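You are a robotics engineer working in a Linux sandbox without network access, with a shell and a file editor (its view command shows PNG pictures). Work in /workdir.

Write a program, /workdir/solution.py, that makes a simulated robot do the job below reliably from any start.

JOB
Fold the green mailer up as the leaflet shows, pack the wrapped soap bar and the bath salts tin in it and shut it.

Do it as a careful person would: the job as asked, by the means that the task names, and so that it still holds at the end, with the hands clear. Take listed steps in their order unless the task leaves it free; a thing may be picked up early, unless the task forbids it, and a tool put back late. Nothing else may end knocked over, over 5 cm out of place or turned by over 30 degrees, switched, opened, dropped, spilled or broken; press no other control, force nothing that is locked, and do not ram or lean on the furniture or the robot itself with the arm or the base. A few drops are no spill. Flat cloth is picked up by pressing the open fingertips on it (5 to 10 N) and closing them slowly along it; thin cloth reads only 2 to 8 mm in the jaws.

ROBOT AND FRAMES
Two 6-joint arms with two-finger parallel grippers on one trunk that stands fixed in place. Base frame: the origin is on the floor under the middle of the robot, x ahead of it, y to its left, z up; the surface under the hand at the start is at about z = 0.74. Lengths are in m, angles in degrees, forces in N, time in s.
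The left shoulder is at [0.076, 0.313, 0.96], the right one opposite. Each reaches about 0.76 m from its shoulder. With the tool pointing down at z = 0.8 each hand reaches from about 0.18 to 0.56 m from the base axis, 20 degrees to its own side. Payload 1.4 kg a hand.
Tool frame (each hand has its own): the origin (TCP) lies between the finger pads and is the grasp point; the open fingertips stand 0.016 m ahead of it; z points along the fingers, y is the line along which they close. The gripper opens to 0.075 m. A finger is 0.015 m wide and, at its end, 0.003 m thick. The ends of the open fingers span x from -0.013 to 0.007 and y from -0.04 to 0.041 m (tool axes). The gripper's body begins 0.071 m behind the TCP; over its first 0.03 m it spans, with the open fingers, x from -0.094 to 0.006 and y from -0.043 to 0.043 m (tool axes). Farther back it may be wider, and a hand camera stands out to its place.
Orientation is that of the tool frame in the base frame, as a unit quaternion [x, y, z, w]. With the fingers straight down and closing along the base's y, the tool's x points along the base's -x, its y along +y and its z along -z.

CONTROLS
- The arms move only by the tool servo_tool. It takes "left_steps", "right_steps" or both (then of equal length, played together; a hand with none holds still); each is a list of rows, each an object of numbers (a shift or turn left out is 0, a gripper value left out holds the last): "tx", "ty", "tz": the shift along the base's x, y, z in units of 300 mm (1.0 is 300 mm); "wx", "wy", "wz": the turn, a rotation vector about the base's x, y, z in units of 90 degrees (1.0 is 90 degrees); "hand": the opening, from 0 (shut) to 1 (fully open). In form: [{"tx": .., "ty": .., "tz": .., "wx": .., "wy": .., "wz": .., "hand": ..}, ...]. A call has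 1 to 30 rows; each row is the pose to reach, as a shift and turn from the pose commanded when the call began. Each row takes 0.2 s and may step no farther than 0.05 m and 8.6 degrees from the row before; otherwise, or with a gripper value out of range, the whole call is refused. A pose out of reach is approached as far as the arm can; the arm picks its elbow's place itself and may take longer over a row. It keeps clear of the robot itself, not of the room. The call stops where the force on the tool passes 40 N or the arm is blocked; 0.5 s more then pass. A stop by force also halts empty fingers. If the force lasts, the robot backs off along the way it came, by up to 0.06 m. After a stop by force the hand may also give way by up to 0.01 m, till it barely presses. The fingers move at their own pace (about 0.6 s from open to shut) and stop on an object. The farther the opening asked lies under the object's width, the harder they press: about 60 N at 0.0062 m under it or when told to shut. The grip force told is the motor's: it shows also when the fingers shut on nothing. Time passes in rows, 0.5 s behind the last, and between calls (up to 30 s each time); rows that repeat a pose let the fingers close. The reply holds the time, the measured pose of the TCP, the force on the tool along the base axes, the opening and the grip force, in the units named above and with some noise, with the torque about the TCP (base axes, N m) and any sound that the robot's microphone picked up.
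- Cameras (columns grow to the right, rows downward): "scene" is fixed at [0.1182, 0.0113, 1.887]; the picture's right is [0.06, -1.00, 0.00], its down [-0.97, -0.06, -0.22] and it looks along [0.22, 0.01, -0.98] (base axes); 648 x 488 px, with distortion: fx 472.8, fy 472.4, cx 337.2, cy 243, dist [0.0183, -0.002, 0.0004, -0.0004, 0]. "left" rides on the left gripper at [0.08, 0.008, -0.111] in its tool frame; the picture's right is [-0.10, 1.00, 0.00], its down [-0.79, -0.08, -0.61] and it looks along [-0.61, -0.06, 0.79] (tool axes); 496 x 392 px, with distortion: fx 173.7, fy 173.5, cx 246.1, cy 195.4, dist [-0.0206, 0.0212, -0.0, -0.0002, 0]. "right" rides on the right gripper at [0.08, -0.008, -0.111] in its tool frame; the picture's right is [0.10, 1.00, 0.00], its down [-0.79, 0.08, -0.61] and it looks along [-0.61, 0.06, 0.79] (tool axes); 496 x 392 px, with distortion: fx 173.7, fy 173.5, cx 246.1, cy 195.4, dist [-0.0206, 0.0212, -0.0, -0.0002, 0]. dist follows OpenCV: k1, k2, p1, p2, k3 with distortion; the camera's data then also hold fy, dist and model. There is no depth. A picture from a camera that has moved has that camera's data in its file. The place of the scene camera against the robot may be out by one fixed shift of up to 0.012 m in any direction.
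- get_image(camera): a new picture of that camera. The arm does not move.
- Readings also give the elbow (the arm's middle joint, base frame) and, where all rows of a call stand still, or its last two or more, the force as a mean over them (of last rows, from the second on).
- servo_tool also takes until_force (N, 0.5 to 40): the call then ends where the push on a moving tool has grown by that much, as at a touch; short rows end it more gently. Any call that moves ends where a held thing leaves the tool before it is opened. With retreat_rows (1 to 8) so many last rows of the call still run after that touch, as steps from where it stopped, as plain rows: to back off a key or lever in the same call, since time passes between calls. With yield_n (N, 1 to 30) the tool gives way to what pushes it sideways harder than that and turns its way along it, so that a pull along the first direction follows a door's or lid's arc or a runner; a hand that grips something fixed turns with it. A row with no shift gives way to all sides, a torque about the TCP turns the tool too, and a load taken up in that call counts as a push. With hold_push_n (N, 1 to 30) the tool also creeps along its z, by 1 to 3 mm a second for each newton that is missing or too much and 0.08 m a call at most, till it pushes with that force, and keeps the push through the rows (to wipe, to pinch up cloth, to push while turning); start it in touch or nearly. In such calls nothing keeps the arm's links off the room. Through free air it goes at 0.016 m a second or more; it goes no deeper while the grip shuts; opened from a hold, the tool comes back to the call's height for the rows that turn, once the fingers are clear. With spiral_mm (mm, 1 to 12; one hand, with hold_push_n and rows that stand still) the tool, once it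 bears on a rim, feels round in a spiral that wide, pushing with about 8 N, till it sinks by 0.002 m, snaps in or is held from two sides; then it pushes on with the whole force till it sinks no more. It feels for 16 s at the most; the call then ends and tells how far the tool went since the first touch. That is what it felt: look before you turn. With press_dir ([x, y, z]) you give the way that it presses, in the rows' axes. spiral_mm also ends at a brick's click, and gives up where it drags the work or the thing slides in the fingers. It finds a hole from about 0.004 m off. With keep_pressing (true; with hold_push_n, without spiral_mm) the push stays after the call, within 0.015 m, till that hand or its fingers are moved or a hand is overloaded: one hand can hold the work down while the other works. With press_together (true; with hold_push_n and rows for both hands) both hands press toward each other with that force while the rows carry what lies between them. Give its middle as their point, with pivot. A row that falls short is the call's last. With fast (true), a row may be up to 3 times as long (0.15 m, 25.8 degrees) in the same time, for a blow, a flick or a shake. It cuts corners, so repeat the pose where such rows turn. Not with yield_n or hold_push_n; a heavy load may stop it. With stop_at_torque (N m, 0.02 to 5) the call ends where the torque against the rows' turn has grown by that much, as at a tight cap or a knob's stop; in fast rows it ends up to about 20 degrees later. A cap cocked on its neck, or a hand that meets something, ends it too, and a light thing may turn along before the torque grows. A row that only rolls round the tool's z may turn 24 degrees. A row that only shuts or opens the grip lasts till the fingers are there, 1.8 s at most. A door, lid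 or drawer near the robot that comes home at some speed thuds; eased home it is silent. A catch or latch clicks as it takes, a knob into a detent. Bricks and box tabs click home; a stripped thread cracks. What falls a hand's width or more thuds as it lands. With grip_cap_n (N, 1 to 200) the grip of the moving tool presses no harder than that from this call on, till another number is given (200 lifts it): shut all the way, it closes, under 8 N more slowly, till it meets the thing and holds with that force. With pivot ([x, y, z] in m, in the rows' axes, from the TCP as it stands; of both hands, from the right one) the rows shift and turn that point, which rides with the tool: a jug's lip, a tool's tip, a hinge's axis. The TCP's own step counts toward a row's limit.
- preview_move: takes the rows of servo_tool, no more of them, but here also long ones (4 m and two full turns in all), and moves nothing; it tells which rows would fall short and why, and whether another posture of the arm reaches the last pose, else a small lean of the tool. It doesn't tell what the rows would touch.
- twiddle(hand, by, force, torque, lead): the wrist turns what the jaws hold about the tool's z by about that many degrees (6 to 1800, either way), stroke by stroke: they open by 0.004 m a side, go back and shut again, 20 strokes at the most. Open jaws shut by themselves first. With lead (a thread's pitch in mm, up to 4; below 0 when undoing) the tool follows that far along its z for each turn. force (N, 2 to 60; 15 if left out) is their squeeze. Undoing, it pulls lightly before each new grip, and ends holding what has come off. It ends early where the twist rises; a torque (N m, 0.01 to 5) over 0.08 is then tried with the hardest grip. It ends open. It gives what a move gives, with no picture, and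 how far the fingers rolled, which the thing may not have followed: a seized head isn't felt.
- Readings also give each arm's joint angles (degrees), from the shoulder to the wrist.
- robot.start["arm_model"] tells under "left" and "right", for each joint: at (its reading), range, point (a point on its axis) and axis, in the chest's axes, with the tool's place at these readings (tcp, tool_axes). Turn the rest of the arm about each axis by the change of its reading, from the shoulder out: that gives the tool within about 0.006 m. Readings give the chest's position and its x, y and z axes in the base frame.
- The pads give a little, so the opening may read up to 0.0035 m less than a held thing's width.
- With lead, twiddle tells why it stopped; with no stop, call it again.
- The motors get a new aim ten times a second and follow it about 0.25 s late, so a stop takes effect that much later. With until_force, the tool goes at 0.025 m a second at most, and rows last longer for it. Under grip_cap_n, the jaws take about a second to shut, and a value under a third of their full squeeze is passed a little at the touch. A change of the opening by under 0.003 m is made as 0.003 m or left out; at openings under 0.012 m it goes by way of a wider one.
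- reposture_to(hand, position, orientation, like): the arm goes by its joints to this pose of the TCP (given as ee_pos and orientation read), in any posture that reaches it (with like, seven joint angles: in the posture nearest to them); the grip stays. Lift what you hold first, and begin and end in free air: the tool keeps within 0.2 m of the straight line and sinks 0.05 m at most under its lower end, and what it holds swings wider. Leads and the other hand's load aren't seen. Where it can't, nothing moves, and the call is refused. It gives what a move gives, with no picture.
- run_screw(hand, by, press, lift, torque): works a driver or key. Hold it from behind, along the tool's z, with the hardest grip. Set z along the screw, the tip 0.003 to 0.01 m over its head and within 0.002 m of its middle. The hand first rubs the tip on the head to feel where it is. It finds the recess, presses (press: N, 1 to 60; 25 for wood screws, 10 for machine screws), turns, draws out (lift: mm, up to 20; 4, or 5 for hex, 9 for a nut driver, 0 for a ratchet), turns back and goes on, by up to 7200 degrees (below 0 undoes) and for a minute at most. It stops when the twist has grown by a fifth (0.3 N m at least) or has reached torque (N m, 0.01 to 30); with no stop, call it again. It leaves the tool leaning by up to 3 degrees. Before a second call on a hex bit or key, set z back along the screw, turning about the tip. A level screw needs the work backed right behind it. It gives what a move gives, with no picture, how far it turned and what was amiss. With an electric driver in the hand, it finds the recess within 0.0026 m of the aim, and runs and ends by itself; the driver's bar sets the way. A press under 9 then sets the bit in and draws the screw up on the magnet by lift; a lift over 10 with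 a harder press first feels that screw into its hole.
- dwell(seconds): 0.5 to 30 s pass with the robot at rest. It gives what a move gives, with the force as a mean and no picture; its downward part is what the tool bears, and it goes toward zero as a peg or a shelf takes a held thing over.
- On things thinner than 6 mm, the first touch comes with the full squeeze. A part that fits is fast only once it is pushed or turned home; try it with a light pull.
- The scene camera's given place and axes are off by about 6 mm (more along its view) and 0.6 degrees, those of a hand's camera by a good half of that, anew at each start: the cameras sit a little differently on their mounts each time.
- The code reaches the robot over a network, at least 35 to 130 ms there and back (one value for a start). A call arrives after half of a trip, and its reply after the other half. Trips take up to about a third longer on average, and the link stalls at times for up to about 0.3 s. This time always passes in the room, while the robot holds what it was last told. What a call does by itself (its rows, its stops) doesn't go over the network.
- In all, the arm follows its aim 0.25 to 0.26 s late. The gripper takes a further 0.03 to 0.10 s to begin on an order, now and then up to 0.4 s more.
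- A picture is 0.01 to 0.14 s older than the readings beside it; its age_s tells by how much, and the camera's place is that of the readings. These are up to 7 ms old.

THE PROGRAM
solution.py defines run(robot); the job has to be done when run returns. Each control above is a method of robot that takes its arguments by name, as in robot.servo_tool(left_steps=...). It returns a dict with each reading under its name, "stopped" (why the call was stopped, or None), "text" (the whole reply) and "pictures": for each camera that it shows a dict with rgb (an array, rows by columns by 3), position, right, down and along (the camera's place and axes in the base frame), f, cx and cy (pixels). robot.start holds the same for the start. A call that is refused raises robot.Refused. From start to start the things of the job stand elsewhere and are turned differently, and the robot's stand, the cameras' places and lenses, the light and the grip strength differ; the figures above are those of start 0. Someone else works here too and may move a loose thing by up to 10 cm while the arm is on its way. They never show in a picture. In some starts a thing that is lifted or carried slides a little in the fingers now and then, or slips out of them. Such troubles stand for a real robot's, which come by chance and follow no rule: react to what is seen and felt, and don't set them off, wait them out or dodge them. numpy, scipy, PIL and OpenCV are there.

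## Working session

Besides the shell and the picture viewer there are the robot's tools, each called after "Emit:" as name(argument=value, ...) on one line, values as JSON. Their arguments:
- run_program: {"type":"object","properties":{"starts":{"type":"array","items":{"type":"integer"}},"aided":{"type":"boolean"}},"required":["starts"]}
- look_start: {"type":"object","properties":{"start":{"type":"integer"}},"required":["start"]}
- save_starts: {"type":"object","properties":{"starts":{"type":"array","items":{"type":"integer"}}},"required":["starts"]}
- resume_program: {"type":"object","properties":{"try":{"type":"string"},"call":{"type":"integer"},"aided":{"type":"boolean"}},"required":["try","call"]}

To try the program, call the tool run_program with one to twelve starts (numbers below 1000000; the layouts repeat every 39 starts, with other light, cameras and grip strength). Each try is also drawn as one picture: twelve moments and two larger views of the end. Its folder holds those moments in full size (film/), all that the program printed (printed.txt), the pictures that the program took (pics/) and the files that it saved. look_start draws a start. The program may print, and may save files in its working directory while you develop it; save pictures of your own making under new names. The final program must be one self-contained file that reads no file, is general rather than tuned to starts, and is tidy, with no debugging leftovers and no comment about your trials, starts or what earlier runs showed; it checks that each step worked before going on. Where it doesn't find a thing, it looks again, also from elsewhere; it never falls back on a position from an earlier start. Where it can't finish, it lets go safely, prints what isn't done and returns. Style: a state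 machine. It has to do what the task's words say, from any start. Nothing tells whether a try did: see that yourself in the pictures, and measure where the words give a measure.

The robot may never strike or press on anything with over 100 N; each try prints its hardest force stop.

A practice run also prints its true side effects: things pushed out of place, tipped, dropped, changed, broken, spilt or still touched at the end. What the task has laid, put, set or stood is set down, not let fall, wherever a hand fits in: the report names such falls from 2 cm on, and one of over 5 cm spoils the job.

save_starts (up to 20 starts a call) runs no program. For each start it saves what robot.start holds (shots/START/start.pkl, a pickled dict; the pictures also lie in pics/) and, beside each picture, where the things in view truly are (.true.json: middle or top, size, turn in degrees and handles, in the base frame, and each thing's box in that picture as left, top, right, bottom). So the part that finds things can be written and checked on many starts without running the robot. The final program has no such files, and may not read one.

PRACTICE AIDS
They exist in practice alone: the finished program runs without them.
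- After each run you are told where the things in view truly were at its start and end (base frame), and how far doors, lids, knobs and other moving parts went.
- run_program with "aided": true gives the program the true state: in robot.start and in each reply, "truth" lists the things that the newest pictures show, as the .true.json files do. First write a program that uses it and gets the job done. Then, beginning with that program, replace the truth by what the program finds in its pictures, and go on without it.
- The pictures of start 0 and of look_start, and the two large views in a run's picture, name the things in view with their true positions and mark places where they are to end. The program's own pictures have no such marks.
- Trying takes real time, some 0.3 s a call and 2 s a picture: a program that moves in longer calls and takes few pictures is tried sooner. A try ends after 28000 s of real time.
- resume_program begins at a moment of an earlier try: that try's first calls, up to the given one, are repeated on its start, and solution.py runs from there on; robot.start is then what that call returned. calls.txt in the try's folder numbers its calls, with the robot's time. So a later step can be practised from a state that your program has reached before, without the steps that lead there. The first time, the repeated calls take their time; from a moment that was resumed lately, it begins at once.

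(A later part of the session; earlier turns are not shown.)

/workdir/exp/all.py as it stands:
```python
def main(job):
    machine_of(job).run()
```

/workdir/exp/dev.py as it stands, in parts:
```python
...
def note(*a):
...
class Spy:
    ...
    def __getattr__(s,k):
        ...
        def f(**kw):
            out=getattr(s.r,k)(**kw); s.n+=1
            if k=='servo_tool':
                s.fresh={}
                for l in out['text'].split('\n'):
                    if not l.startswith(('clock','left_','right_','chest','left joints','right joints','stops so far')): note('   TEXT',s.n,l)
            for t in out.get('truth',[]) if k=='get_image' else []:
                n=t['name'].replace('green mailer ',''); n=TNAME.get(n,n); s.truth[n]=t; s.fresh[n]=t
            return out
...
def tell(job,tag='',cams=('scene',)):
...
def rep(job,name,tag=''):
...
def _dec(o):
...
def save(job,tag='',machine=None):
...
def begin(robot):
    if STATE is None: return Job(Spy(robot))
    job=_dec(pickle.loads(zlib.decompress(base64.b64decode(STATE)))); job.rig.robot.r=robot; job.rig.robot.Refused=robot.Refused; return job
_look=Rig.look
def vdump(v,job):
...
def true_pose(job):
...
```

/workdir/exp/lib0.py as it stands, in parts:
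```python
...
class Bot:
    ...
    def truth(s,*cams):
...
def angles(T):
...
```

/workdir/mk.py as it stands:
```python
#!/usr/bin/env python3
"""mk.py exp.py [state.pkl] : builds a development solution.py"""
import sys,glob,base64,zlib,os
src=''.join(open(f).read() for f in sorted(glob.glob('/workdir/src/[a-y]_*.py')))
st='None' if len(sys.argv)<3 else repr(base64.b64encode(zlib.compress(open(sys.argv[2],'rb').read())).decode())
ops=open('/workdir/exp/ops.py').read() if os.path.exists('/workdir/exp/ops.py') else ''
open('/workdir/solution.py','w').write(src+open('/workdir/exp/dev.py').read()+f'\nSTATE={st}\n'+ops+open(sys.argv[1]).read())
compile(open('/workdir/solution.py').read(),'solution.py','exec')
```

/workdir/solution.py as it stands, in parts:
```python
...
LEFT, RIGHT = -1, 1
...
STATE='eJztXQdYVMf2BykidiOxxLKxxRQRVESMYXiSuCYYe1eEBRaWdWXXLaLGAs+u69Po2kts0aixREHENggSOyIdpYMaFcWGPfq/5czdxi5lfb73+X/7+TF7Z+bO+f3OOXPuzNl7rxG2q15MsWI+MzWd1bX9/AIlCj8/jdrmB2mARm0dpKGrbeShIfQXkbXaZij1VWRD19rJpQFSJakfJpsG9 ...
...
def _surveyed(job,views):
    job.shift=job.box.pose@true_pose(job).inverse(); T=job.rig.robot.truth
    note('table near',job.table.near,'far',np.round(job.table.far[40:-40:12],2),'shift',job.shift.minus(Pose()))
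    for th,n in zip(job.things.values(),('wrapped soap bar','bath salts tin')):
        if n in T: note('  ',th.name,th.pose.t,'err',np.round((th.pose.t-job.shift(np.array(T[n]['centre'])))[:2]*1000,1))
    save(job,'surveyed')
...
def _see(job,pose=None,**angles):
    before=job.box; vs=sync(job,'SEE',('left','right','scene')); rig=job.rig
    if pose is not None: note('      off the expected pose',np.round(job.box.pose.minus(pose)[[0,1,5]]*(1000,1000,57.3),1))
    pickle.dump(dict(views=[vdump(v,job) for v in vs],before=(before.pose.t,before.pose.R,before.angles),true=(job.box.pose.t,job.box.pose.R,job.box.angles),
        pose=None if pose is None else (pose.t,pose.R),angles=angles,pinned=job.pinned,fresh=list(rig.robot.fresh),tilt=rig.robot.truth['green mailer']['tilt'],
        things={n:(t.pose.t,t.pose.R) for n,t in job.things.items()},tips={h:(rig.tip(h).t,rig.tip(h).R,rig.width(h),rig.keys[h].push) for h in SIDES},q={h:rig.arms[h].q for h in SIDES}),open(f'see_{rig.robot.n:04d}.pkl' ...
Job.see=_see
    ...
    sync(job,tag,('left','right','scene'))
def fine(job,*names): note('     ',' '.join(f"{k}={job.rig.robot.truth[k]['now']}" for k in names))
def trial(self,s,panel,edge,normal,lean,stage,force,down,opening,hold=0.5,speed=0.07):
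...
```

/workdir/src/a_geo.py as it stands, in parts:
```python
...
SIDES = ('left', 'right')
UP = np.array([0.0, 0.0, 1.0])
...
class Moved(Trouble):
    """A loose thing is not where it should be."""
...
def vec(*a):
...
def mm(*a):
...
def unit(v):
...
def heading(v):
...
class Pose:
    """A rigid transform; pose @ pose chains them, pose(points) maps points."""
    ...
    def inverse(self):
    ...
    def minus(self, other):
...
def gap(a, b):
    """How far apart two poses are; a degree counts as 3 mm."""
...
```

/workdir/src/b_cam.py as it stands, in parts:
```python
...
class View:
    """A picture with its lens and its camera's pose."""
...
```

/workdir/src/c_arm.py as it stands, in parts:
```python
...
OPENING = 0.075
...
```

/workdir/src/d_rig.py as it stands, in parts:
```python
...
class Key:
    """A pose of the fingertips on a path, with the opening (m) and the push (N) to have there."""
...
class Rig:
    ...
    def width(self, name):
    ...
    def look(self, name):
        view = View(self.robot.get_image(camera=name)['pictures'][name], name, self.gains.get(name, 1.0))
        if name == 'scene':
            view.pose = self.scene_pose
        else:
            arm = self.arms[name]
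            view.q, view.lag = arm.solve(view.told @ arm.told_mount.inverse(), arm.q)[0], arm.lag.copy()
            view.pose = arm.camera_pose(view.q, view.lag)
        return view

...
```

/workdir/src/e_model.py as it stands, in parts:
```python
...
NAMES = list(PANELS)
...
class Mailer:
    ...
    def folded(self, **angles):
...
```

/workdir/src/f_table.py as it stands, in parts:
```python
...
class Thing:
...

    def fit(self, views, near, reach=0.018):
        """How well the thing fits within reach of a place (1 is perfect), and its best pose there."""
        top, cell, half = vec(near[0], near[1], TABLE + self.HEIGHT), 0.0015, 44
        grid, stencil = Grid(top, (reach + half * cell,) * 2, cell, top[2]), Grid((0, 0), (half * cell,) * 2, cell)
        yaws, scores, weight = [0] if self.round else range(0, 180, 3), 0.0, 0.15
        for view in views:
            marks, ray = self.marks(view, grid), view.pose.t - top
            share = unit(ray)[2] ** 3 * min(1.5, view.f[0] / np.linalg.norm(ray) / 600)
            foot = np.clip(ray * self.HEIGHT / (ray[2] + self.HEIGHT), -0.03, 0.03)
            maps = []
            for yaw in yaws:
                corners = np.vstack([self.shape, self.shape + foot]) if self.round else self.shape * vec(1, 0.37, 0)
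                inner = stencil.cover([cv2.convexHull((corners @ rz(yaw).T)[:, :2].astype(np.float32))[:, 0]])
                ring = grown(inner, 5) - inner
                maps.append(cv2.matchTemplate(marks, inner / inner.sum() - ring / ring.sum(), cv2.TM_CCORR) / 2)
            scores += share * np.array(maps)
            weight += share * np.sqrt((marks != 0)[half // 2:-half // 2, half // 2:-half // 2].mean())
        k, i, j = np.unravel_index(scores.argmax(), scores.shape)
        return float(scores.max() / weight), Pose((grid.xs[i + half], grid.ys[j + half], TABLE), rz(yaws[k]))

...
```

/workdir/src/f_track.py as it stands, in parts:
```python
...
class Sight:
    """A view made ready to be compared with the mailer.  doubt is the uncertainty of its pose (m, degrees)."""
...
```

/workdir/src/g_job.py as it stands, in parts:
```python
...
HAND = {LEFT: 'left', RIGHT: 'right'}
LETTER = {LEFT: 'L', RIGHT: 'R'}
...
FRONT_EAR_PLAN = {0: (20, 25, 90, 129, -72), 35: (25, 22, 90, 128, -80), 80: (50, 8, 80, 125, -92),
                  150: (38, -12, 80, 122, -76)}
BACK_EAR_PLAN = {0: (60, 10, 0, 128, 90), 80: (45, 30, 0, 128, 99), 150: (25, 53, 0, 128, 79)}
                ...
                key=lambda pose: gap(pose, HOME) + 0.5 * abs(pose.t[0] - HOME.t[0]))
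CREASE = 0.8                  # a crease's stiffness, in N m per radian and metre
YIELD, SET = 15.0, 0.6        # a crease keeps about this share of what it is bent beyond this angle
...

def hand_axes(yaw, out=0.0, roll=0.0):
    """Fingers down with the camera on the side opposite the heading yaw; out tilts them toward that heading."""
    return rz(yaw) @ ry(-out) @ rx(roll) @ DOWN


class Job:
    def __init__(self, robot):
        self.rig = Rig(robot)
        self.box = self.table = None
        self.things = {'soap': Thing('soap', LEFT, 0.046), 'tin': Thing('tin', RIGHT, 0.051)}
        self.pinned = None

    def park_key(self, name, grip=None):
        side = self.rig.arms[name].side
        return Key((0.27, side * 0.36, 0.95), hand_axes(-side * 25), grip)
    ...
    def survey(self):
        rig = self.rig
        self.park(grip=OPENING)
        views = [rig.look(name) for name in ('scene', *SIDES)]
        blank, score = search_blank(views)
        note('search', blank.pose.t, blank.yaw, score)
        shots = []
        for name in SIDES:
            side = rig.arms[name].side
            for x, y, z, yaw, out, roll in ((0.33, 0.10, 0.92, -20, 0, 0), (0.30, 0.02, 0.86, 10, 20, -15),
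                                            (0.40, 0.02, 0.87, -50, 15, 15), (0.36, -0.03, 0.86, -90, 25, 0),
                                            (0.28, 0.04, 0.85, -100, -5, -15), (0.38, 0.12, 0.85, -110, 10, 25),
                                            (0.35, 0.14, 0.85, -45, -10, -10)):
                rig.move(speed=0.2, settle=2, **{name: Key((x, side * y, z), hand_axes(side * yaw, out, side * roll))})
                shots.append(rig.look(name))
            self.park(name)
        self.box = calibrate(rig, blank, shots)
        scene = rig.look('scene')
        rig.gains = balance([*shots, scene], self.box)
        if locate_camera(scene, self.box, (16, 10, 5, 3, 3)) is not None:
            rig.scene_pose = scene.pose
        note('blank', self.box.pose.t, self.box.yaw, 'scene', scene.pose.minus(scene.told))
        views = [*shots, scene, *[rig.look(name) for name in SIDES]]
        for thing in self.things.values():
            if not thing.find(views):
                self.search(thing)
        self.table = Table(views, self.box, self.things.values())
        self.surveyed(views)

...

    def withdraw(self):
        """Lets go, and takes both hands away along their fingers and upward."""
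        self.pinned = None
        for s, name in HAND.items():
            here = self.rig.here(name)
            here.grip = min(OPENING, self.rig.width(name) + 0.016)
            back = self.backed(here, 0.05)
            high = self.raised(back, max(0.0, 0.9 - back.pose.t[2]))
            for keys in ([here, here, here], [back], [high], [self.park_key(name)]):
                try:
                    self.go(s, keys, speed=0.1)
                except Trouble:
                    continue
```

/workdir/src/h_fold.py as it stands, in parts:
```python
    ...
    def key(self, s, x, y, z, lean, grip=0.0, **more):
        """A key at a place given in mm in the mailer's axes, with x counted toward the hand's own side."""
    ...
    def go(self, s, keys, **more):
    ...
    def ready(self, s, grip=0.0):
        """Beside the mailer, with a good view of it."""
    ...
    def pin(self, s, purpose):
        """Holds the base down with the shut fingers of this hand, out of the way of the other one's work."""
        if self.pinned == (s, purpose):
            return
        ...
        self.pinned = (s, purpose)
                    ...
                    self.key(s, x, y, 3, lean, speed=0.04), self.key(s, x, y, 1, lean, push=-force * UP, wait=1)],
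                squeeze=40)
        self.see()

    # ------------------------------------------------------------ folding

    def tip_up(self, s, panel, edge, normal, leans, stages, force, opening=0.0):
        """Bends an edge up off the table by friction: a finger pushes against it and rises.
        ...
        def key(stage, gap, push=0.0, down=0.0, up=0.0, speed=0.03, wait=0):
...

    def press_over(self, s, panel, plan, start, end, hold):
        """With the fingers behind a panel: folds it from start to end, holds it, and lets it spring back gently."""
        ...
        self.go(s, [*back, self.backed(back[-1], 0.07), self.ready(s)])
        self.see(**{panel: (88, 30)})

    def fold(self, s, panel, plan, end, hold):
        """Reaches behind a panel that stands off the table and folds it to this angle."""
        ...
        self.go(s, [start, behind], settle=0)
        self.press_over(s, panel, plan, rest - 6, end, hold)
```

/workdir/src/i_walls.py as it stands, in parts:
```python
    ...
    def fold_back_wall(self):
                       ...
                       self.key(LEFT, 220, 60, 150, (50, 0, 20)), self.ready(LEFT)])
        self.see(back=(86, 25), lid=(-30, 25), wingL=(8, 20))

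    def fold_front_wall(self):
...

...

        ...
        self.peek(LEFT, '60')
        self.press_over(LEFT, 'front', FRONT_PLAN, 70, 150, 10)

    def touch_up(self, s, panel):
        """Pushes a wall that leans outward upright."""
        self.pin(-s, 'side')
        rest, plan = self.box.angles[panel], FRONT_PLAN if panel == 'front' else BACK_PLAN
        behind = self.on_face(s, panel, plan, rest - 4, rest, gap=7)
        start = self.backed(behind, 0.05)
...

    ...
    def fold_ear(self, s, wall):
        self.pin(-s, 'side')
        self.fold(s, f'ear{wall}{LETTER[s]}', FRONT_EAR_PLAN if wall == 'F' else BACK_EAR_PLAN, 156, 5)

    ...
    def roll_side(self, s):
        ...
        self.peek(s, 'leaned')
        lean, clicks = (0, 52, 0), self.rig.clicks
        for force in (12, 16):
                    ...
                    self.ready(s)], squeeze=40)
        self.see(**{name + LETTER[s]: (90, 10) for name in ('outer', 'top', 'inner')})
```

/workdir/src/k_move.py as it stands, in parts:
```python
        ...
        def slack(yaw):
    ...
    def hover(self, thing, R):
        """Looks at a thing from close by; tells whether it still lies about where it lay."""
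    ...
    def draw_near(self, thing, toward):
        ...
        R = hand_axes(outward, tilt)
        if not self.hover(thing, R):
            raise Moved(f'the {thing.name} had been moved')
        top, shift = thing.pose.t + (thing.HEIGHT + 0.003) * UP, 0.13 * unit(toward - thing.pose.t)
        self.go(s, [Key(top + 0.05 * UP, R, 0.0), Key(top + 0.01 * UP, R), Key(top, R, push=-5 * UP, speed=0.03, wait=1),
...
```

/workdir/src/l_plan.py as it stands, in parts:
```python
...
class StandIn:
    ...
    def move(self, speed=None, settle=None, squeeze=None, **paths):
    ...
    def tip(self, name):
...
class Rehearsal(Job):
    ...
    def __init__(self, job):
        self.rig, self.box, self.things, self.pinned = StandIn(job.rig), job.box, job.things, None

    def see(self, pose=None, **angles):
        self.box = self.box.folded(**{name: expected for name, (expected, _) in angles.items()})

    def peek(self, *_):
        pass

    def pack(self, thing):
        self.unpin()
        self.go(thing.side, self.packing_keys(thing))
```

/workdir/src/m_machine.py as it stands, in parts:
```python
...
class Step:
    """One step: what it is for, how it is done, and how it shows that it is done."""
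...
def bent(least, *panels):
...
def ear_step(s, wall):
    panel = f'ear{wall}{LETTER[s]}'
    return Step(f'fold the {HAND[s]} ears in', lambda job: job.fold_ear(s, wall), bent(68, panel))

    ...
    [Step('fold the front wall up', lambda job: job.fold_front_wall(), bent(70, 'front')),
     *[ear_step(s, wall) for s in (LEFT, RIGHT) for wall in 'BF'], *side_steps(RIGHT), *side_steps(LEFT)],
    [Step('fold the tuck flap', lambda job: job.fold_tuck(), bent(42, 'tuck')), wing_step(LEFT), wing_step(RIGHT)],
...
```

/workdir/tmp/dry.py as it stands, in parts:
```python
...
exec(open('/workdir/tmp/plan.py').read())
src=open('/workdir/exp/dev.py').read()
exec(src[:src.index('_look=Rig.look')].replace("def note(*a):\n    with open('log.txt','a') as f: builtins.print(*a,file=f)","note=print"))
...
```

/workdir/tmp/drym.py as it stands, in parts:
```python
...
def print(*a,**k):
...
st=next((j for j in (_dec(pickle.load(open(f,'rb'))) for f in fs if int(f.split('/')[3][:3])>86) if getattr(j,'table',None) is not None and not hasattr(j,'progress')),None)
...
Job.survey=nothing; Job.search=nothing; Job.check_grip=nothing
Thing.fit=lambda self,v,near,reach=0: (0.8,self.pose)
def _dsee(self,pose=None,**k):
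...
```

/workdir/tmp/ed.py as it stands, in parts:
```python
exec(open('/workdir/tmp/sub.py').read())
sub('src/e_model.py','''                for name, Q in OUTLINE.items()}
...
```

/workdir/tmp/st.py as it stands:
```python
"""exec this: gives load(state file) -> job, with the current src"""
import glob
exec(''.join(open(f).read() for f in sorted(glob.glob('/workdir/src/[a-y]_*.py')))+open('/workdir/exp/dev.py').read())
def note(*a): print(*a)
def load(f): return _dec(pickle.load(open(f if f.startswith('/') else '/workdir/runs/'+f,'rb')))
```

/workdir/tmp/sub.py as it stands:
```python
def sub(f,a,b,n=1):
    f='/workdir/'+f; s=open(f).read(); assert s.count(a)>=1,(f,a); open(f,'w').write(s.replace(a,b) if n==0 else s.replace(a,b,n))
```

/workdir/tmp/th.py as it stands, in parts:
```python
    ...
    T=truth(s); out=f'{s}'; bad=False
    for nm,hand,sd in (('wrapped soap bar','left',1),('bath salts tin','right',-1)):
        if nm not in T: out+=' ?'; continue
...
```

```bash
cd /workdir && cat > tmp/ed1.py <<'EOF'
exec(open('/workdir/tmp/sub.py').read())
sub('src/g_job.py', """        self.pinned = None

    def park_key""", """        self.pinned = None
        self.loose = set()                        # the creases that have been bent and can still give

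    def park_key""")
sub('src/g_job.py', """    def withdraw(self):""", """    def see(self, pose=None, **angles):
        \"\"\"Brings the mailer's model up to date from pictures.

        pose is where it has been slid to, and angles gives the expected angle and the range of each crease that has
        been worked on.  For those, the free hands also look from the side.
        \"\"\"
        rig = self.rig
        self.loose |= set(angles)
        free = [s for s in HAND if not self.pinned or self.pinned[0] != s]
        sights = [Sight(rig.look(HAND[s]), FREE_DOUBT if s in free else PRESSED_DOUBT) for s in HAND]
        above = Sight(rig.look('scene'), SCENE_DOUBT)
        lookouts = {}
        for s in free if angles else ():
            keys = (self.key(s, 180, y, 105, (32, front, twist)) for y, front, twist in SIDE_VIEWS)
            lookouts[HAND[s]] = next((key for key in keys if self.slack([(HAND[s], key)]) > 4), self.ready(s))
        if lookouts:
            rig.move(speed=0.2, settle=2, **lookouts)
            sights += [Sight(rig.look(name), FREE_DOUBT) for name in lookouts]
            rig.move(speed=0.2, settle=0, **{HAND[s]: self.ready(s) for s in free})
        self.box, share = track([*sights, above], self.box, pose or self.box.pose, angles, self.loose)
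        return share

    def withdraw(self):""")
sub('src/g_job.py', """CREASE = 0.8 """, """SIDE_VIEWS = [(30, 5, 85), (10, 5, 70), (-10, 10, 50)]
FREE_DOUBT, PRESSED_DOUBT, SCENE_DOUBT = (0.0015, 0.4), (0.006, 2.0), (0.0015, 0.08)    # of a camera's pose: m, degrees
CREASE = 0.8 """)
sub('src/h_fold.py', """                squeeze=40)
        self.see()
""", """                squeeze=40)
        before = self.box.pose
        self.see()
        if gap(before, self.box.pose) > 0.012:
            raise Moved('the mailer had been moved')
""")
sub('src/h_fold.py', """    def press_over(self, s, panel, plan, start, end, hold):""", """    def press_over(self, s, panel, plan, start, end, hold, **others):""")
sub('src/h_fold.py', """        self.see(**{panel: (88, 30)})""", """        self.see(**{panel: (88, 30)}, **others)""")
sub('src/h_fold.py', """    def fold(self, s, panel, plan, end, hold):""", """    def fold(self, s, panel, plan, end, hold, **others):""")
sub('src/h_fold.py', """plan, rest - 6, end, hold)""", """plan, rest - 6, end, hold, **others)""")
sub('src/i_walls.py', """        self.see(back=(86, 25), lid=(-30, 25), wingL=(8, 20))""", """        self.see(back=(86, 25), lid=(-30, 25), wingL=(8, 20), earBL=(-10, 30), earBR=(-10, 30))""")
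sub('src/i_walls.py', """FRONT_PLAN, 70, 150, 10)""", """FRONT_PLAN, 70, 150, 10, earFL=(-10, 30), earFR=(-10, 30))""")
sub('src/i_walls.py', """        self.fold(s, f'ear{wall}{LETTER[s]}', FRONT_EAR_PLAN if wall == 'F' else BACK_EAR_PLAN, 156, 5)""",
"""        plan = FRONT_EAR_PLAN if wall == 'front' else BACK_EAR_PLAN
        self.fold(s, ear_name(s, wall), plan, 156, 5, **{wall: (self.box.angles[wall] - 3, 15)})""")
sub('src/g_job.py', """def hand_axes(""", """def ear_name(s, wall):
    return f'ear{wall[0].upper()}{LETTER[s]}'


def hand_axes(""")
sub('src/m_machine.py', """    panel = f'ear{wall}{LETTER[s]}'
    return Step(f'fold the {HAND[s]} ears in', lambda job: job.fold_ear(s, wall), bent(68, panel))""",
"""    return Step(f'fold the {HAND[s]} ears in', lambda job: job.fold_ear(s, wall), bent(68, ear_name(s, wall)))""")
sub('src/m_machine.py', """for wall in 'BF']""", """for wall in ('back', 'front')]""")
sub('src/i_walls.py', """        self.see(**{name + LETTER[s]: (90, 10) for name in ('outer', 'top', 'inner')})""",
"""        wall, ears = [name + LETTER[s] for name in ('outer', 'top', 'inner')], [ear_name(s, 'front'), ear_name(s, 'back')]
        if self.rig.clicks > clicks:
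            self.lock(*wall, *ears, *(() if self.loose & {ear_name(-s, 'front')} else ('front', 'back')))
            self.see()
        else:
            self.see(**dict.fromkeys(wall, (80, 45)))

    def lock(self, *creases):
        \"\"\"Notes that these creases are held square from now on.\"\"\"
        self.box = self.box.folded(**dict.fromkeys(creases, 90.0))
        self.loose -= set(creases)""")
sub('src/l_plan.py', """job.box, job.things, None
""", """job.box, job.things, None
        self.loose = set()
""")
sub('src/l_plan.py', """        self.box = self.box.folded(**{name: expected for name, (expected, _) in angles.items()})
""", """        self.box = self.box.folded(**{name: expected for name, (expected, _) in angles.items()})
""")
EOF
python3 tmp/ed1.py
cat > exp/ops.py <<'EOF'
PEEK=True
def _peek(job,s,tag):
    if PEEK: tell(job,'  . '+tag,(HAND[s],))
    rep(job,HAND[s],'' if PEEK else tag)
Job.peek=_peek
def _surveyed(job,views):
    T=job.rig.robot.truth
    note('table near',job.table.near,'far',np.round(job.table.far[40:-40:12],2))
    if 'green mailer' in T:
        job.shift=job.box.pose@true_pose(job).inverse(); note('shift',job.shift.minus(Pose()))
        for th,n in zip(job.things.values(),('wrapped soap bar','bath salts tin')):
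            if n in T: note('  ',th.name,th.pose.t,'err',np.round((th.pose.t-job.shift(np.array(T[n]['centre'])))[:2]*1000,1))
    save(job,'surveyed')
Job.surveyed=_surveyed
_see0,_track0=Job.see,track
def _see(job,pose=None,**angles):
    global JOB
    JOB=job; job.__dict__.setdefault('loose',set()); job.rig.robot.all={}
    return _see0(job,pose,**angles)
Job.see=_see
def track(sights,before,pose,angles,touched):
    job=JOB; rig=job.rig; dump=[dict(vdump(s.view,job),doubt=(s.doubt[0],np.degrees(s.doubt[3]))) for s in sights]
    t0=time.process_time(); m,share=_track0(sights,before,pose,angles,touched); dt=time.process_time()-t0
    T=rig.robot.all; true=None; txt=''
    if 'green mailer' in T:
        tp=job.shift@true_pose(job); true=(tp.t,tp.R,{k:T[k]['now'] for k in NAMES[1:] if k in T},T['green mailer']['tilt'])
        txt=f"err {np.round(m.pose.minus(tp)[[0,1,5]]*(1000,1000,57.3),1)} tilt {true[3]}"
    A=true[2] if true else {}
    ang=' '.join(f"{k}{'*'*(k in angles)}={m.angles[k]:.0f}"+(f"({m.angles[k]-A[k]:+.0f})" if k in A else '') for k in NAMES[1:] if k in touched or abs(A.get(k,m.angles[k])-m.angles[k])>3)
    note(f'[{rig.robot.n}] SEE {share:.2f} {dt:.1f}s at',np.round(m.pose.t[:2],3),round(m.yaw,1),'off',np.round(m.pose.minus(pose)[[0,1,5]]*(1000,1000,57.3),1),txt,ang)
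    pickle.dump(dict(views=dump,before=(before.pose.t,before.pose.R,before.angles),true=true,got=(m.pose.t,m.pose.R,m.angles,share),
        pose=(pose.t,pose.R),angles=angles,touched=set(touched),pinned=job.pinned,
        things={n:(t.pose.t,t.pose.R) for n,t in job.things.items()},tips={h:(rig.tip(h).t,rig.tip(h).R,rig.width(h),rig.keys[h].push) for h in SIDES}),open(f'see_{rig.robot.n:04d}.pkl','wb'))
    return m,share
def fine(job,*names): note('     ',' '.join(f"{k}={job.rig.robot.truth[k]['now']}" for k in names))
EOF
python3 - <<'EOF'
exec(open('/workdir/tmp/sub.py').read())
sub('exp/dev.py',"s.truth[n]=t; s.fresh[n]=t","s.truth[n]=t; s.fresh[n]=t; s.__dict__.setdefault('all',{})[n]=t")
sub('exp/dev.py',"job=_dec(pickle.loads(zlib.decompress(base64.b64decode(STATE)))); ","job=_dec(pickle.loads(zlib.decompress(base64.b64decode(STATE)))); job.__dict__.setdefault('loose',set()); ")
EOF
grep -n "def hover" -A14 src/k_move.py | head -5; cat tmp/dry.py | head -40; grep -n "hover" runs/087_start13/log.txt | head -5
```

```text
114:    def hover(self, thing, R):
115-        """Looks at a thing from close by; tells whether it still lies about where it lay."""
116-        s = thing.side
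117-        self.go(s, Key(thing.pose.t + 0.085 * UP - 0.02 * R[:, 2], R, OPENING), speed=0.2, settle=2)
118-        score, pose = thing.fit([self.rig.look(HAND[s])], thing.pose.t, 0.024)
"""dry.py exp.py state.pkl : runs main(job) without the robot; prints reach room and clearances per move"""
exec(open('/workdir/tmp/plan.py').read())
src=open('/workdir/exp/dev.py').read()
exec(src[:src.index('_look=Rig.look')].replace("def note(*a):\n    with open('log.txt','a') as f: builtins.print(*a,file=f)","note=print"))
DRY=True
job=_dec(pickle.load(open(sys.argv[2],'rb')))
for n in SIDES: ARMS[n]=job.rig.arms[n]
def nothing(*a,**k): return None
sync=obs=tell=rep=save=nothing; Job.peek=nothing
def arm_points(name,q,opening):
    arm=job.rig.arms[name]; _,P,A=arm.chain(q+arm.errors[:6])
    fore=unit(P[2]-P[3]); n=np.cross(A[3],fore); n*=np.sign(n[2]); el=P[2]+0.06*n-0.06*fore
    C=np.array(_cyl(P[4],P[4]-0.06*A[4],0.031)+_cyl(P[3]-0.036*A[3],P[3]+0.036*A[3],0.031)+_cyl(P[3],P[4],0.028)+_cyl(P[3],el,0.032)+_cyl(el,P[2],0.045)+_cyl(P[2]-0.05*A[2],P[2]+0.05*A[2],0.035)+_cyl(P[2],P[1],0.035))
    return arm.tip_pose(q)(cloud(opening)),C
cmd={n:(job.rig.arms[n].q+job.rig.arms[n].give(job.rig.arms[n].q,job.rig.keys[n].push),job.rig.width(n)) for n in SIDES}
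T=[0.0]
def move(self,speed=0.15,settle=1,squeeze=None,**paths):
    paths={n:p if isinstance(p,list) else [p] for n,p in paths.items()}; rows=self.rows(paths,speed)
    N=len(next(iter(rows.values()))); T[0]+=0.2*(N+settle)+0.6; worst={n:{} for n in paths}; rm={n:(99,0) for n in paths}; gap=(99,0)
    for i in range(N):
        for n in paths:
            arm=self.arms[n]; pose,g,push=rows[n][i]; q_,r=arm.angles_for(pose,arm.q); rm[n]=min(rm[n],(r,i)); arm.q=q_ if r>-8 else arm.q
            if 'VERB' in globals(): print(i,n[0],np.round(np.degrees(q_)),round(r))
            cmd[n]=(arm.q+arm.give(arm.q,push),cmd[n][1] if g is None else g); self.reply[n+'_width']=cmd[n][1]
            if job.box is not None:
                H,C=arm_points(n,arm.q,cmd[n][1]); P=np.vstack([H[cloud(cmd[n][1])[:,2]<-TIPZ],C])
                for k in NAMES[1:]:
                    if job.box.panels[k](OUTLINE[k])[:,2].max()>TABLE+0.004: worst[n][k]=min(worst[n].get(k,(99,0)),(pdist(P,job.box,k).min(),i))
                worst[n]['table']=min(worst[n].get('table',(99,0)),((P[:,2].min()-TABLE)*1000,i))
        if i%2==0 or i==N-1:
            A,B=(np.vstack(arm_points(n,*cmd[n]))[::2] for n in SIDES)
            gap=min(gap,(cKDTree(A).query(B,distance_upper_bound=0.1)[0].min()*1000,i))
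            A,B=(np.vstack(arm_points(n,self.arms[n].q,cmd[n][1]))[::2] for n in SIDES)
            gap=min(gap,(cKDTree(A).query(B,distance_upper_bound=0.1)[0].min()*1000+0.01,i))
    for n,p in paths.items():
        self.keys[n]=p[-1]; f=sys._getframe(1)
        while f.f_code.co_name in('go','<lambda>'): f=f.f_back
        if rm[n][0]<8 or gap[0]<35 or min([v[0] for v in worst[n].values()]+[9])<8: print(f'{f.f_code.co_name}:{f.f_lineno} {n[0]} rows {N} room {rm[n][0]:.0f}@{rm[n][1]}'+(' !!!' if rm[n][0]<3 else ''),f'arm {gap[0]:.0f}@{gap[1]}'+(' !!!' if gap[0]<30 else '') if gap[0]<60 else '',' '.join(f'{k}{v[0]:.0f}@{v[1]}' for k,v in sorted(worst[n].items(),key=lambda kv:kv[1]) if v[0]<8))
TIPZ=0.022
Rig.move=move; Rig.trim=nothing; Rig.wait=nothing;  Rig.look=nothing
9:hover soap 0.16 [-0.0135  0.      0.      0.      0.      0.1047]
13:hover soap 0.16 [-0.0135  0.      0.      0.      0.      0.1571]
17:hover soap 0.16 [-0.0135  0.      0.      0.      0.      0.1047]
21:hover soap 0.17 [-0.0135 -0.0015  0.      0.      0.      0.1571]
25:hover soap 0.17 [-0.012   0.      0.      0.      0.      0.1047]
```

```bash
cd /workdir && grep -i -h "click\|thud\|sound" runs/0[6-8]*/log.txt | sed 's/TEXT [0-9]*//' | sort | uniq -c | sort -rn | head; grep -i -B3 -A3 "click" runs/077_start8/log.txt | cut -c1-220 | head -40; ls runs/087_start13/pics | head -40 | tail -22
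```

```text
      2     heard: click, click
014_left.json
014_left.png
016_left.json
016_left.png
018_left.json
018_left.png
021_left.json
021_left.png
024_right.json
024_right.png
027_right.json
027_right.png
029_right.json
029_right.png
032_right.json
032_right.png
034_right.json
034_right.png
036_right.json
036_right.png
039_right.json
039_right.png
```

```bash
cd /workdir && grep -i -l "click" runs/*/log.txt; grep -i -B4 -A4 "click" $(grep -i -l "click" runs/*/log.txt | tail -1) | cut -c1-220 | head -30; ls runs/087_start13/pics/*.png | sed -n 20,30p; rm -f tmp/m.png; python3 tmp/mont.py tmp/m.png 2 1.5 $(ls runs/087_start13/pics/*left.png | sed -n 10,11p)
```

```text
runs/078_start8/log.txt
runs/079_start8/log.txt
[260] pinched M [0.368, 0.011, 0.741] yaw -88.0 tilt 0 front=91 back=87 lid=-34 outerR=90 topR=72 innerR=108 earFR=90 earBR=90 wingR=10 outerL=90 topL=89 innerL=90
   [260]  right tip [ 0.3926 -0.0814  0.771 ] box [84.  30.5 30. ] err [0.5 4.4 2. ] [ 1.1 -0.2  0.4] F [-2.1, 0.1, 3.8] w 0.0064
[262] pressed M [0.368, 0.011, 0.741] yaw -88.0 tilt 0 front=91 back=87 lid=-34 outerR=90 topR=88 innerR=93 earFR=90 earBR=90 wingR=10 outerL=90 topL=89 innerL=90
   [262]  right tip [ 0.3893 -0.0819  0.7586] box [84.4 27.2 17.6] err [-2.8  4.  -3.4] [0.7 0.7 0.7] F [-0.2, 0.5, 14.0] w 0.0064
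   TEXT 263 heard: click, click
[267] rolled M [0.368, 0.011, 0.741] yaw -88.0 tilt 0 front=91 back=89 lid=-34 outerR=90 topR=88 innerR=91 earFR=90 earBR=90 wingR=10 outerL=90 topL=89 innerL=90 wingL=1
SAVED call 267 t=434.9 
SAVED call 267 t=434.9 end
runs/087_start13/pics/039_right.png
runs/087_start13/pics/041_scene.png
runs/087_start13/pics/042_left.png
runs/087_start13/pics/043_right.png
runs/087_start13/pics/046_left.png
runs/087_start13/pics/047_scene.png
runs/087_start13/pics/048_left.png
runs/087_start13/pics/049_right.png
runs/087_start13/pics/061_left.png
runs/087_start13/pics/062_right.png
runs/087_start13/pics/063_scene.png
```

View /workdir/tmp/m.png

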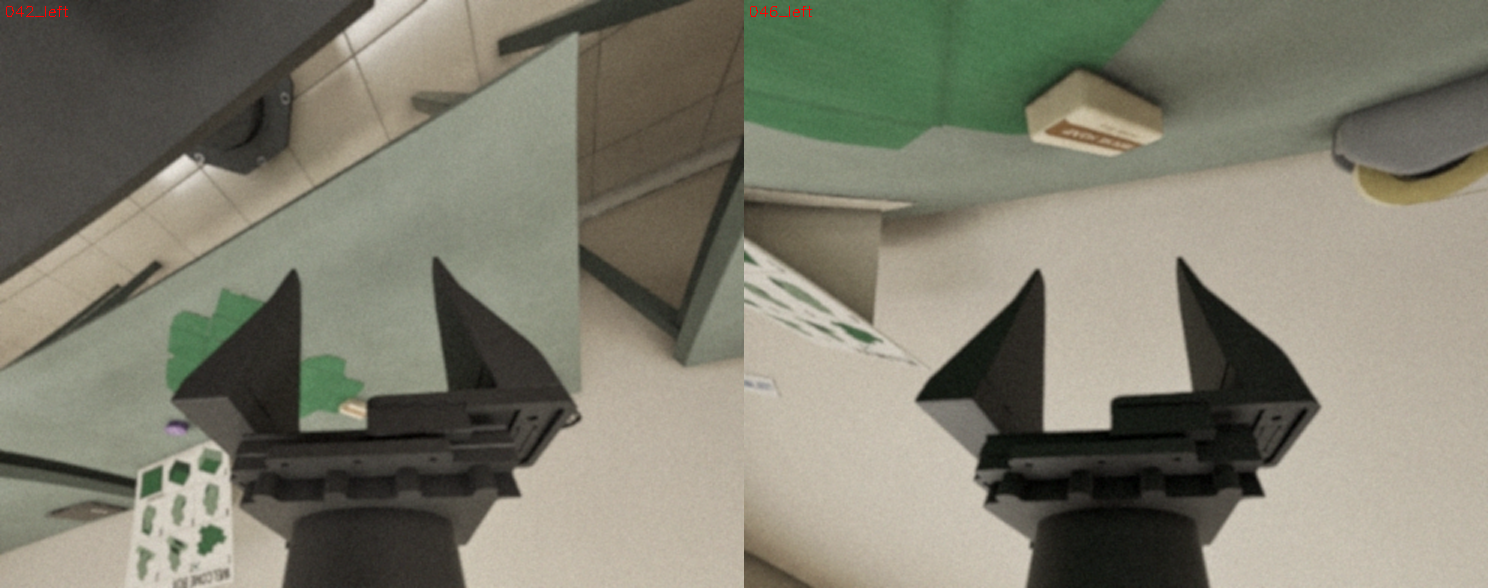

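```bash
cd /workdir && grep -h "heard" runs/*/log.txt | sed 's/TEXT [0-9]*//' | sort | uniq -c | sort -rn | head -5; grep -l "heard" runs/*/log.txt | tr '\n' ' '; grep -l "innerL=9[0-9]" runs/0[67]*/log.txt | tr '\n' ' '; echo; for r in 075 076 077; do echo == $r; grep -A1 "pinched\|pressed\|rolled\|TEXT" runs/${r}_start8/log.txt | cut -c1-230 | tail -12; done
```

```text
      2     heard: click, click
runs/078_start8/log.txt runs/079_start8/log.txt runs/077_start8/log.txt runs/078_start8/log.txt runs/079_start8/log.txt 
== 075
== 076
== 077
[198] rolled M [0.366, 0.011, 0.741] yaw -89.0 tilt 0 front=91 back=86 earFR=68 earBR=89 outerL=89 topL=83 innerL=88 earFL=90 earBL=89 wingL=1
   [198]  left tip [0.3528 0.0917 0.7627] box [-88.1  -9.9  21.7] err [-1.8  2.4 -1.9] [ 0.3  0.6 -0.1] F [-4.5, 1.6, 2.8] w 0.0223
[200] pinched M [0.366, 0.011, 0.741] yaw -89.0 tilt 0 front=91 back=86 earFR=68 earBR=89 outerL=90 topL=71 innerL=109 earFL=90 earBL=90 wingL=1
   [200]  left tip [0.3544 0.0908 0.7603] box [-87.2  -8.3  19.3] err [-0.3 -1.2  1.3] [-0.4  0.1 -0.1] F [0.0, -1.2, 4.2] w 0.0061
```

```bash
cd /workdir && for r in 078 079; do echo == $r; grep -A1 "pinched\|pressed\|rolled\|TEXT" runs/${r}_start8/log.txt | cut -c1-200 | head -24; done; tail -3 runs/078_start8/calls.txt | cut -c1-200
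```

```text
== 078
   TEXT 207 heard: click, click
[208] 12N M [0.366, 0.011, 0.741] yaw -89.0 tilt 0 front=91 back=86 earFR=68 earBR=89 outerL=90 topL=88 innerL=92 earFL=90 earBL=90 wingL=1
== 079
[231] pressed earFR 158 M [0.366, 0.01, 0.741] yaw -89.0 tilt 0 front=91 back=87 earFR=150 earBR=89 wingR=10 outerL=90 topL=89 innerL=90 earBL=90
   [231]  right tip [ 0.3225 -0.0564  0.7609] box [ 59.  -39.9  19.9] err [-9.6  3.4  0.3] [0.6 2.  0.3] F [-5.0, -0.8, 1.8] w 0.0
--
[256] rolled M [0.367, 0.011, 0.741] yaw -88.0 tilt 0 front=91 back=87 lid=-34 outerR=89 topR=77 innerR=95 earFR=90 earBR=90 wingR=10 outerL=90 topL=89 innerL=90
   [256]  right tip [ 0.3548 -0.0841  0.7647] box [86.8 -7.3 23.7] err [ 0.7 -1.1  0.1] [-0.5  0.8  0.2] F [0.4, 0.1, 3.1] w 0.022
--
[260] pinched M [0.368, 0.011, 0.741] yaw -88.0 tilt 0 front=91 back=87 lid=-34 outerR=90 topR=72 innerR=108 earFR=90 earBR=90 wingR=10 outerL=90 topL=89 innerL=90
   [260]  right tip [ 0.3926 -0.0814  0.771 ] box [84.  30.5 30. ] err [0.5 4.4 2. ] [ 1.1 -0.2  0.4] F [-2.1, 0.1, 3.8] w 0.0064
[262] pressed M [0.368, 0.011, 0.741] yaw -88.0 tilt 0 front=91 back=87 lid=-34 outerR=90 topR=88 innerR=93 earFR=90 earBR=90 wingR=10 outerL=90 topL=89 innerL=90
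   [262]  right tip [ 0.3893 -0.0819  0.7586] box [84.4 27.2 17.6] err [-2.8  4.  -3.4] [0.7 0.7 0.7] F [-0.2, 0.5, 14.0] w 0.0064
   TEXT 263 heard: click, click
[267] rolled M [0.368, 0.011, 0.741] yaw -88.0 tilt 0 front=91 back=89 lid=-34 outerR=90 topR=88 innerR=91 earFR=90 earBR=90 wingR=10 outerL=90 topL=89 innerL=90 wingL=1
SAVED call 267 t=434.9 
217 368.4 s get_image
218 368.4 s get_image
219 368.5 s get_image
```

```bash
cd /workdir && cat > tmp/ed1.py <<'EOF'
exec(open('/workdir/tmp/sub.py').read())
sub('src/i_walls.py', "dict.fromkeys(wall, (80, 45))", "dict.fromkeys(wall, (88, 45))")
sub('src/i_walls.py', """        self.pin(-s, 'side')
        self.go(s, [self.key(s, 245""", """        self.pin(-s, 'side')
        clicks = self.rig.clicks
        self.go(s, [self.key(s, 245""")
sub('src/i_walls.py', "lean, clicks = (0, 52, 0), self.rig.clicks", "lean = (0, 52, 0)")
sub('src/i_walls.py', """            if self.rig.clicks > clicks:
                break""", """            if self.rig.clicks >= clicks + 2:
                break""")
sub('src/k_move.py', """        self.go(s, Key(thing.pose.t + 0.085 * UP - 0.02 * R[:, 2], R, OPENING), speed=0.2, settle=2)
""", """        back = 0.6 * UP + unit((self.rig.arms[HAND[s]].points[0] - thing.pose.t) * (1, 1, 0))
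        keys = [Key(thing.pose.t + 0.085 * UP - 0.02 * R[:, 2] + back * d, R, OPENING) for d in np.arange(0, 0.17, 0.02)]
        self.go(s, next((key for key in keys if self.slack([(HAND[s], key)]) > 3), keys[-1]), speed=0.2, settle=2)
""")
sub('src/k_move.py', """        if not self.hover(thing, R):
            raise Moved(f'the {thing.name} had been moved')
        top,""", """        if not self.hover(thing, hand_axes(outward, 22)):
            raise Moved(f'the {thing.name} had been moved')
        top,""")
sub('src/d_rig.py', """        view = View(self.robot.get_image(camera=name)['pictures'][name], name, self.gains.get(name, 1.0))
""", """        reply = self.robot.get_image(camera=name)
        self.clicks += reply['text'].lower().count('click')
        view = View(reply['pictures'][name], name, self.gains.get(name, 1.0))
""")
EOF
python3 tmp/ed1.py; cat > tmp/q.py <<'EOF'
exec(open('/workdir/tmp/st.py').read())
job=load('087_start13/state_37.pkl'); th=job.things['soap']; s=LEFT
print(th.pose.t)
outward = heading(th.pose.t - job.rig.arms['left'].points[0]); R=hand_axes(outward,22)
back = 0.6 * UP + unit((job.rig.arms[HAND[s]].points[0] - th.pose.t) * (1, 1, 0))
for d in np.arange(0,0.17,0.02):
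    k=Key(th.pose.t + 0.085 * UP - 0.02 * R[:, 2] + back * d, R); cam=k.pose(mm(80,0,-127)); r=cam-th.pose.t-0.018*UP
    print(round(d,2),round(job.slack([('left',k)])),np.round(r,2),round(unit(r)[2]**3*min(1.5,173/np.linalg.norm(r)/600),2))
EOF
ls runs/087_start13/state*; python3 tmp/q.py; (OMP_NUM_THREADS=1 OPENBLAS_NUM_THREADS=1 python3 tmp/drym.py 8 q | cut -c1-150 | tail -20)
```

```text
runs/087_start13/state_358.pkl
runs/087_start13/state_37.pkl
[0.731 0.083 0.74 ]
0.0 -90 [-0.12  0.04  0.17] 0.69
0.02 -90 [-0.14  0.05  0.19] 0.57
0.04 -90 [-0.16  0.05  0.2 ] 0.49
0.06 -90 [-0.18  0.06  0.21] 0.42
0.08 -90 [-0.2   0.06  0.22] 0.36
0.1 -90 [-0.22  0.07  0.23] 0.32
0.12 -90 [-0.24  0.08  0.25] 0.28
0.14 -90 [-0.26  0.08  0.26] 0.26
0.16 -90 [-0.28  0.09  0.27] 0.23
time 0
drag [ 0.4333 -0.0178] -94 clear 179
PLACE [0.38  0.    0.741] -85.99999999991401 cramped False gap 0.06082355454035457
drag [0.38 0.  ] -86 clear 232
tip_up:1196 l rows 8 room 37@7 arm 28@6 !!! 
PLACE [0.38  0.    0.741] -85.99999999991401 cramped False gap 9.943855727908532e-18
PLACE [0.38  0.    0.741] -85.99999999991401 cramped False gap 9.943855727908532e-18
PLACE [0.38  0.    0.741] -85.99999999991401 cramped False gap 9.943855727908532e-18
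PLACE [0.38  0.    0.741] -85.99999999991401 cramped False gap 9.943855727908532e-18
Done: the mailer is folded, packed and shut.
time 446 cpu 54
```

```bash
cd /workdir && cat > tmp/q.py <<'EOF'
exec(open('/workdir/tmp/st.py').read())
job=load('087_start13/state_37.pkl'); th=job.things['soap']; s=LEFT
outward = heading(th.pose.t - job.rig.arms['left'].points[0])
back = unit((job.rig.arms[HAND[s]].points[0] - th.pose.t) * (1, 1, 0))
for tilt in (30,40,52,64):
  R=hand_axes(outward,tilt)
  for h in (0.09,0.14,0.19,0.24):
    for d in np.arange(0,0.2,0.02):
        k=Key(th.pose.t + h * UP + back * d, R); cam=k.pose(mm(80,0,-127)); r=cam-th.pose.t-0.018*UP
        sl=job.slack([('left',k)])
        if sl>3:
            off=np.degrees(np.arccos(-unit(r)@(R@vec(-.61,0,.79))))
            print(tilt,h,round(d,2),round(sl),np.round(r,2),round(unit(r)[2]**3*min(1.5,173/np.linalg.norm(r)/600),2),'off axis',round(off)); break
EOF
python3 tmp/q.py; python3 - <<'EOF'
import sys; sys.path.insert(0,'/workdir/tmp')
from tr import truth
import pickle,json
for s in (3,13,33,11,10):
    t=json.load(open(f'/workdir/shots/{s}/pics/'+[f for f in __import__('os').listdir(f'/workdir/shots/{s}/pics') if 'scene' in f and 'true' in f][0]))
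    t=t if isinstance(t,list) else t.get('things',t)
    print(s,[(x['name'][:12],x.get('centre') or x.get('top')) for x in t if 'soap' in x['name'] or 'tin' in x['name'] or x['name']=='green mailer'])
EOF
```

```text
30 0.09 0.1 10 [-0.22  0.07  0.14] 0.15 off axis 10
30 0.14 0.12 12 [-0.24  0.08  0.19] 0.2 off axis 15
30 0.19 0.14 12 [-0.26  0.08  0.24] 0.23 off axis 20
30 0.24 0.16 9 [-0.28  0.09  0.29] 0.25 off axis 23
40 0.09 0.06 12 [-0.19  0.06  0.12] 0.16 off axis 18
40 0.14 0.06 5 [-0.19  0.06  0.17] 0.28 off axis 27
40 0.19 0.08 7 [-0.21  0.07  0.22] 0.32 off axis 32
40 0.24 0.1 3 [-0.23  0.07  0.27] 0.32 off axis 36
52 0.09 0.0 5 [-0.14  0.05  0.09] 0.19 off axis 30
52 0.14 0.02 12 [-0.16  0.05  0.14] 0.33 off axis 39
52 0.19 0.04 14 [-0.18  0.06  0.19] 0.38 off axis 44
52 0.24 0.06 14 [-0.2   0.06  0.24] 0.38 off axis 48
64 0.09 0.0 20 [-0.14  0.05  0.06] 0.06 off axis 32
64 0.14 0.0 19 [-0.14  0.05  0.11] 0.29 off axis 47
64 0.19 0.0 16 [-0.14  0.05  0.16] 0.5 off axis 58
64 0.24 0.0 11 [-0.14  0.05  0.21] 0.6 off axis 66
3 [('green mailer', [0.494, 0.036, 0.741]), ('wrapped soap', [0.726, 0.067, 0.749]), ('bath salts t', [0.502, -0.336, 0.749])]
13 [('green mailer', [0.477, -0.067, 0.741]), ('wrapped soap', [0.738, 0.087, 0.75]), ('bath salts t', [0.581, -0.357, 0.749])]
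33 [('green mailer', [0.356, -0.064, 0.741]), ('wrapped soap', [0.706, -0.015, 0.749]), ('bath salts t', [0.427, -0.374, 0.749])]
11 [('green mailer', [0.4, 0.035, 0.741]), ('wrapped soap', [0.655, 0.381, 0.749]), ('bath salts t', [0.506, -0.118, 0.75])]
10 [('green mailer', [0.469, 0.094, 0.741]), ('wrapped soap', [0.628, 0.383, 0.749]), ('bath salts t', [0.666, -0.1, 0.749])]
```

```bash
cd /workdir && cat > tmp/ed1.py <<'EOF'
exec(open('/workdir/tmp/sub.py').read())
sub('src/k_move.py', """        back = 0.6 * UP + unit((self.rig.arms[HAND[s]].points[0] - thing.pose.t) * (1, 1, 0))
        keys = [Key(thing.pose.t + 0.085 * UP - 0.02 * R[:, 2] + back * d, R, OPENING) for d in np.arange(0, 0.17, 0.02)]
""", """        over = thing.pose.t + np.interp(-R[2, 2], (0.75, 0.9), (0.16, 0.085)) * UP - 0.02 * R[:, 2]
        back = unit((self.rig.arms[HAND[s]].points[0] - over) * (1, 1, 0))
        keys = [Key(over + back * d, R, OPENING) for d in np.arange(0, 0.17, 0.02)]
""")
sub('src/k_move.py', "hand_axes(outward, 22)", "hand_axes(outward, 42)")
sub('src/k_move.py', "thing.fit([self.rig.look(HAND[s])], thing.pose.t, 0.024)\n        note('hover'", "thing.fit([self.rig.look(HAND[s])], thing.pose.t, 0.024, 0.06)\n        note('hover'")
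sub('src/f_table.py', "def fit(self, views, near, reach=0.018):", "def fit(self, views, near, reach=0.018, weight=0.15):")
sub('src/f_table.py', "yaws, scores, weight = [0] if self.round else range(0, 180, 3), 0.0, 0.15", "yaws, scores = [0] if self.round else range(0, 180, 3), 0.0")
sub('src/f_table.py', "and its best pose there.\"\"\"", "and its best pose there.\n\n        weight is the doubt that the views have to outweigh.\n        \"\"\"")
sub('tmp/drym.py', "reach=0:", "*a:")
EOF
python3 tmp/ed1.py; ./mk.py exp/all.py
```

```text
(no output)
```

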